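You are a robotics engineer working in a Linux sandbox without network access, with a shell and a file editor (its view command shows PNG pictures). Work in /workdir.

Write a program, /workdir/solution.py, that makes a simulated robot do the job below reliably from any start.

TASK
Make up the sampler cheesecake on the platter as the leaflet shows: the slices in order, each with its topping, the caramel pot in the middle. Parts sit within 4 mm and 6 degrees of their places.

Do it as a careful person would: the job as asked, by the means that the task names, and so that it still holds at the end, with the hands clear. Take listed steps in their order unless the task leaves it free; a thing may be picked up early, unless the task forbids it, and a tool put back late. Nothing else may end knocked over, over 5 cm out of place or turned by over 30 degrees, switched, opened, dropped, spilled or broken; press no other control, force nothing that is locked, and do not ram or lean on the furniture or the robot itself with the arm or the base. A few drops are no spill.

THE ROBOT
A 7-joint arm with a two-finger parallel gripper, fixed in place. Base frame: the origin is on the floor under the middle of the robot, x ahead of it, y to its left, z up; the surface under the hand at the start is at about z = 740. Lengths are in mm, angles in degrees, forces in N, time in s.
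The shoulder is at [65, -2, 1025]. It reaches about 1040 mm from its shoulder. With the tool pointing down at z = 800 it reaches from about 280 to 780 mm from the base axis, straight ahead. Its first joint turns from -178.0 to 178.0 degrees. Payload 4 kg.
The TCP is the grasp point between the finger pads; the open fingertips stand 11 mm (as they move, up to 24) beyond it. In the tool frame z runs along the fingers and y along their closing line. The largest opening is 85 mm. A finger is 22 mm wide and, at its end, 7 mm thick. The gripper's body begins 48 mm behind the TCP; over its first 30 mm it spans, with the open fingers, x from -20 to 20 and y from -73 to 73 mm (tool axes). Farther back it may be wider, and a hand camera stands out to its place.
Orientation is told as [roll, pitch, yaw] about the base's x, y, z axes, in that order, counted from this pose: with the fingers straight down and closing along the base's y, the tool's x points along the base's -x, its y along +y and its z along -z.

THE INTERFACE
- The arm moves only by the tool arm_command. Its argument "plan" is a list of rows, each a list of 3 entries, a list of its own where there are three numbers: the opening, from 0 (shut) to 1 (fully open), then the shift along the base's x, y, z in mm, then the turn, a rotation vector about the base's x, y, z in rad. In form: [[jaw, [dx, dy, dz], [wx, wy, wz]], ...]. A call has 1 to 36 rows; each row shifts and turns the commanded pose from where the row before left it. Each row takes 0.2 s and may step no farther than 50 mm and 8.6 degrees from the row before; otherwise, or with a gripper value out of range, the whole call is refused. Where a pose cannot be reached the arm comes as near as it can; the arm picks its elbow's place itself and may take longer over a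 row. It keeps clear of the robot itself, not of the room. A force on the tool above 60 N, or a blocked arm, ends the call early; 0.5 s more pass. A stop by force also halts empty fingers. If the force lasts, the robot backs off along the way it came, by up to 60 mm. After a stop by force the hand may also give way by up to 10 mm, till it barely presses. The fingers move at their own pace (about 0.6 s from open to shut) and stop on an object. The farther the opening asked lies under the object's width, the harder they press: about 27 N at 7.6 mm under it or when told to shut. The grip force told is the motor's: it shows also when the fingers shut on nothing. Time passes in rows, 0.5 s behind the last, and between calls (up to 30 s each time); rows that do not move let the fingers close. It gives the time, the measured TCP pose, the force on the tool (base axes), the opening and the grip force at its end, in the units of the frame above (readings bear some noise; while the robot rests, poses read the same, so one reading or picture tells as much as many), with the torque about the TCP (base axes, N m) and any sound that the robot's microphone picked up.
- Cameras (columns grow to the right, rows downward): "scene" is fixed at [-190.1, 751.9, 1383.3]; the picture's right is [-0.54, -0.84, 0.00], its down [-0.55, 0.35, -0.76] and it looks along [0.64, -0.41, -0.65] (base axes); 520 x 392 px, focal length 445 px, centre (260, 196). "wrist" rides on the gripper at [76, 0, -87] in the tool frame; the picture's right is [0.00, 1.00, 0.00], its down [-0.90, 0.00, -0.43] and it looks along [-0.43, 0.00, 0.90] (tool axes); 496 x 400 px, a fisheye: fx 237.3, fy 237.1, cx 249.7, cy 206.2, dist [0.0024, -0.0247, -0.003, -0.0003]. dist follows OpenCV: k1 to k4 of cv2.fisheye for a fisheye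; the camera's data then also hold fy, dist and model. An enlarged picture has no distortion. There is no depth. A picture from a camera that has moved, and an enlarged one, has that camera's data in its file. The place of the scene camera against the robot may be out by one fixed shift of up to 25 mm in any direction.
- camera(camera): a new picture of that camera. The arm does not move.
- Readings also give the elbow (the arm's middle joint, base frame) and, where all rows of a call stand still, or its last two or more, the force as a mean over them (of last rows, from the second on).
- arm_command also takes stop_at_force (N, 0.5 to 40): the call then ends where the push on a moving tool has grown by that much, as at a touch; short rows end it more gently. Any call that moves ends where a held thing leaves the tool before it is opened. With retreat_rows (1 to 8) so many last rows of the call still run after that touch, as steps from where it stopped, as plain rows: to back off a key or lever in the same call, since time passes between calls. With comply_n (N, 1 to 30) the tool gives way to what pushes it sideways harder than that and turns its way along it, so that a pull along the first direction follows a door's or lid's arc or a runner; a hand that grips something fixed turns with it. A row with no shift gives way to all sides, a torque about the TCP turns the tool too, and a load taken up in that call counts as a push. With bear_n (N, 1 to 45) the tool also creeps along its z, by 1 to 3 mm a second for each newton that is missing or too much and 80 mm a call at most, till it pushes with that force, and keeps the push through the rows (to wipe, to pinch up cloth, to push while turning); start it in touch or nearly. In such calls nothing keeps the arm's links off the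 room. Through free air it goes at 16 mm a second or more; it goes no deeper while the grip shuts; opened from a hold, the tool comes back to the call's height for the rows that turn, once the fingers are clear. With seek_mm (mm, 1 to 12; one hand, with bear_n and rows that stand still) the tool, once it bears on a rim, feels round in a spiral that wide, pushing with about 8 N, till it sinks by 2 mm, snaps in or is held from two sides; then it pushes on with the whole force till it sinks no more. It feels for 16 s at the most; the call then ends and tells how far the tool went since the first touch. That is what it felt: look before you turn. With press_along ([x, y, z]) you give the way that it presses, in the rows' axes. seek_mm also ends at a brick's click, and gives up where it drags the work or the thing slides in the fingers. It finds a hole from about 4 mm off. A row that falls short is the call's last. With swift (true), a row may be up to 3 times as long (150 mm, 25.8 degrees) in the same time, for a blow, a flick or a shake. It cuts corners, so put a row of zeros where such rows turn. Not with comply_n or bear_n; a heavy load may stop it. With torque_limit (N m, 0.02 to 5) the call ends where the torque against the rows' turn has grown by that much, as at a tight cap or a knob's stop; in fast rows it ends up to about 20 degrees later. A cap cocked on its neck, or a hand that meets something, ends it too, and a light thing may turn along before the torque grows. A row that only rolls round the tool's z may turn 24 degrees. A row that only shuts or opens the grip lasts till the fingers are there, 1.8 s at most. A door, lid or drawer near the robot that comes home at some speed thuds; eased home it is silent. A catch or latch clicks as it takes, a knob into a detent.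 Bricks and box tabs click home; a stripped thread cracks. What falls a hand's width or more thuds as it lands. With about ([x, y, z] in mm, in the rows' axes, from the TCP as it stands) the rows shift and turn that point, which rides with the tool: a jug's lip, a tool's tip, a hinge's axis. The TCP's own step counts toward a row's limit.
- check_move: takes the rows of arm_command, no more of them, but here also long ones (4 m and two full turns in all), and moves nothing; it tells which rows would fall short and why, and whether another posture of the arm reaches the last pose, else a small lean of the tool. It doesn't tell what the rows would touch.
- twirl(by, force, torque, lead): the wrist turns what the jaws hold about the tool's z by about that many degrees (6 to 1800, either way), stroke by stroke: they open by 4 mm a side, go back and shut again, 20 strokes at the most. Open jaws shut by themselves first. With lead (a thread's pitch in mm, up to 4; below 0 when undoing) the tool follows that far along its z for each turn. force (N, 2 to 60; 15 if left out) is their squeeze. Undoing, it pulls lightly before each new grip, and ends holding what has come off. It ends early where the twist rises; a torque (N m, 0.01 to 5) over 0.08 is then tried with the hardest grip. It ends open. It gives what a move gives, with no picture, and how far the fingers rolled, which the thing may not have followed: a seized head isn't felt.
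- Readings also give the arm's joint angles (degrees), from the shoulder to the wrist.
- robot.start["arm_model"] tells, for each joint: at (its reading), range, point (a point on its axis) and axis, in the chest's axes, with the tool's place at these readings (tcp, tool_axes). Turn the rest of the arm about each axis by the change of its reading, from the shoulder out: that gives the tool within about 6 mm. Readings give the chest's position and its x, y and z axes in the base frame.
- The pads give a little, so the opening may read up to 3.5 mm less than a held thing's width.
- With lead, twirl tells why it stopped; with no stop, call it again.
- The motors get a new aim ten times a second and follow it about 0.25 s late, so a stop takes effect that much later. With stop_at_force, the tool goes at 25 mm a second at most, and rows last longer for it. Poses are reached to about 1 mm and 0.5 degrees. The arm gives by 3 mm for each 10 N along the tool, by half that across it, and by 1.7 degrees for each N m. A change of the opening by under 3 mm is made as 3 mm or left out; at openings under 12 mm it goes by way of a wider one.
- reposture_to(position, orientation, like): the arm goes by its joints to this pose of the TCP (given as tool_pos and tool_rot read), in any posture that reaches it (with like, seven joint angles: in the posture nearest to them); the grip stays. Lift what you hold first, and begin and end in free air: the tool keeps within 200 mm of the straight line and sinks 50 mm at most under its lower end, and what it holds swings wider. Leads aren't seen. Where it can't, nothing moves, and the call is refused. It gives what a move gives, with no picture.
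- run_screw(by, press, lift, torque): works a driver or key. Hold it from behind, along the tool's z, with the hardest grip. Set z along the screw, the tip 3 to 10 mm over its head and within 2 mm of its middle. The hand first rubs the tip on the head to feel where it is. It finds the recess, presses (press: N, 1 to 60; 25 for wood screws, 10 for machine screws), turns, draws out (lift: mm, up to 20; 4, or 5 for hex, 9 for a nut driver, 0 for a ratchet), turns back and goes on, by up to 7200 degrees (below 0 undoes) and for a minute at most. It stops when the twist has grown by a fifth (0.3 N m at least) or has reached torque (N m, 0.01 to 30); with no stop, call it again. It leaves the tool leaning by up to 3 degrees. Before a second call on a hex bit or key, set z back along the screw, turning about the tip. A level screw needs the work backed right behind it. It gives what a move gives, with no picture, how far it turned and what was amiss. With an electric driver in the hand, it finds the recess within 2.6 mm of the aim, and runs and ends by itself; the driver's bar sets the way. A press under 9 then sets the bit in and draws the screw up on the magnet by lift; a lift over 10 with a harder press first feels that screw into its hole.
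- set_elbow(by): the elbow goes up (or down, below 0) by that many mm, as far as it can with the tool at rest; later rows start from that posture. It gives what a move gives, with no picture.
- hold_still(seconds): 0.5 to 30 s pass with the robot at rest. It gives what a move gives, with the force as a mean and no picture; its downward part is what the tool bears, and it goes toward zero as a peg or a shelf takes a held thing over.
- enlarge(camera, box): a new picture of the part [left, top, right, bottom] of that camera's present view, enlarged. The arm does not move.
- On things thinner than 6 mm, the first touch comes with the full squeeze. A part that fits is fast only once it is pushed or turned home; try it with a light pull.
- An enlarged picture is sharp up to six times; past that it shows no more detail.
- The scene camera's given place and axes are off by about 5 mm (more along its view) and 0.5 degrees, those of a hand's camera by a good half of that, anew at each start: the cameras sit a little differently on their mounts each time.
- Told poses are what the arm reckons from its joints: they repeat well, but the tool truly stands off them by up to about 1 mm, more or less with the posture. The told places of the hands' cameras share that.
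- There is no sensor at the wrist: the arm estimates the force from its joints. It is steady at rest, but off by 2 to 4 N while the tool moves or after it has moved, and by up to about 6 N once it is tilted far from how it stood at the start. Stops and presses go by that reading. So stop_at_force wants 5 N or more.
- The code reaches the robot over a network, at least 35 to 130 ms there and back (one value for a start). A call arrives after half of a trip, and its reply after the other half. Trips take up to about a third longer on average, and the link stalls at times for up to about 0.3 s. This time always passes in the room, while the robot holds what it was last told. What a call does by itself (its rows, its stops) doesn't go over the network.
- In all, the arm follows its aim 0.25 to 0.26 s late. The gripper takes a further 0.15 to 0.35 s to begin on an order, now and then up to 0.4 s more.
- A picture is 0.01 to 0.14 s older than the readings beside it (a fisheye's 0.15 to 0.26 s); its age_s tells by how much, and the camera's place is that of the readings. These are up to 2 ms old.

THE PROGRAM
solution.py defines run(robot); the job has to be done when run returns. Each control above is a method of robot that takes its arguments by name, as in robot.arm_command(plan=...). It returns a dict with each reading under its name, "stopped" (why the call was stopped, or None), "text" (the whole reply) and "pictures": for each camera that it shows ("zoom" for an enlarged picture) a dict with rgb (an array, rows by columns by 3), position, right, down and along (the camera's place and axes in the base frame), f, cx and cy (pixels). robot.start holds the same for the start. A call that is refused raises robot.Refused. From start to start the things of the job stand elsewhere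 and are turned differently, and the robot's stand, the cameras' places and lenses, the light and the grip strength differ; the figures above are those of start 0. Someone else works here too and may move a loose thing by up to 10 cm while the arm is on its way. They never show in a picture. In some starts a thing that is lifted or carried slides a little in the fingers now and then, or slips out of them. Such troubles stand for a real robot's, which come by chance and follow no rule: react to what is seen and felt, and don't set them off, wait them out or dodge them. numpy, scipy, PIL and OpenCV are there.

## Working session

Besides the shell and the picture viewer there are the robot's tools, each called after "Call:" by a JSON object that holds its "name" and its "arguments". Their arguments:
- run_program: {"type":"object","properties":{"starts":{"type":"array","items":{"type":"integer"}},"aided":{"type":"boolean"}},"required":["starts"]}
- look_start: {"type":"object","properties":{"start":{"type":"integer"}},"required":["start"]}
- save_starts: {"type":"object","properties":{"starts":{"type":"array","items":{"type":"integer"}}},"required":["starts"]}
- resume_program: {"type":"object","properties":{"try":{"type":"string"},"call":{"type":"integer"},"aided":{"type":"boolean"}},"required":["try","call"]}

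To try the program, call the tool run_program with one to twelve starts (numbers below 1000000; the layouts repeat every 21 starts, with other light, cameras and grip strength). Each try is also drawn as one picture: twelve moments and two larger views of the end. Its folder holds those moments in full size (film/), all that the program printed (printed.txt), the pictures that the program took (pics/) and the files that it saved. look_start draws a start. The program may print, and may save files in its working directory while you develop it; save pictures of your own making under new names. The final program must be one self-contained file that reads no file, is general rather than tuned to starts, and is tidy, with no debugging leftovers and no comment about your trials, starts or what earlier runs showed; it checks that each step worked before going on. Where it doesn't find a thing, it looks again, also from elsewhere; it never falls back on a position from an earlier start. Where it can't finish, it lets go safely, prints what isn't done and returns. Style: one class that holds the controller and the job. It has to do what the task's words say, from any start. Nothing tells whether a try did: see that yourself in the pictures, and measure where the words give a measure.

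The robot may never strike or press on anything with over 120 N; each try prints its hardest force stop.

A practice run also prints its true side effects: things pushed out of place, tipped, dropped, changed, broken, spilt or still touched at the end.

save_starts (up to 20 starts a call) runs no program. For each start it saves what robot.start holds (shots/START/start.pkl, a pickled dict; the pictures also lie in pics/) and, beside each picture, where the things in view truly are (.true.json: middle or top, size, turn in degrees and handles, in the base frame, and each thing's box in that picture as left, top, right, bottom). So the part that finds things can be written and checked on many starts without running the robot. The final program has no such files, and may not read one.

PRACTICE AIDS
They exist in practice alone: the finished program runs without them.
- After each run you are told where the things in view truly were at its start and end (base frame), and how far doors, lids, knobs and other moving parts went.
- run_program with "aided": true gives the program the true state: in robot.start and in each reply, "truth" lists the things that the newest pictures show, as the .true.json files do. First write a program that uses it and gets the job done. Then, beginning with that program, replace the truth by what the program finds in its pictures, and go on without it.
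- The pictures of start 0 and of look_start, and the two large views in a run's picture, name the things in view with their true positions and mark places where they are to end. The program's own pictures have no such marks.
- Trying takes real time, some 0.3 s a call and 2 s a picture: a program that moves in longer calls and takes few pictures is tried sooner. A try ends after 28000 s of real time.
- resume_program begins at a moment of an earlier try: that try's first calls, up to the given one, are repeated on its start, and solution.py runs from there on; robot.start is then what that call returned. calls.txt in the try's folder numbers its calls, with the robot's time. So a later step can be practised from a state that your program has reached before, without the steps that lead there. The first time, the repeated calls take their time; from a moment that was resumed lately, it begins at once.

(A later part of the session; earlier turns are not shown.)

View /workdir/runs/037_start515/pics/000_scene.png

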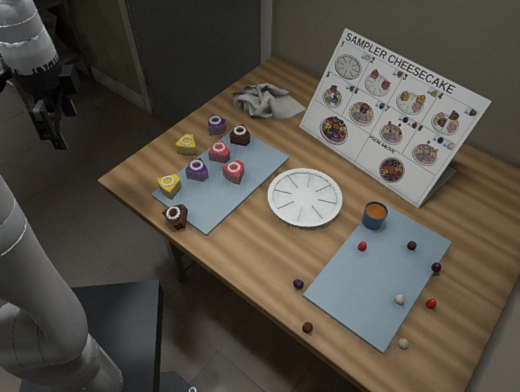

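```bash
cd /workdir && cmp solution.py final_v2.py && echo same && python3 -m py_compile solution.py && wc -l solution.py && grep -nE "open\(|np\.load|pickle|truth|imwrite|imread" solution.py; grep -c "^class " solution.py
```

```text
same
1486 solution.py
1
```

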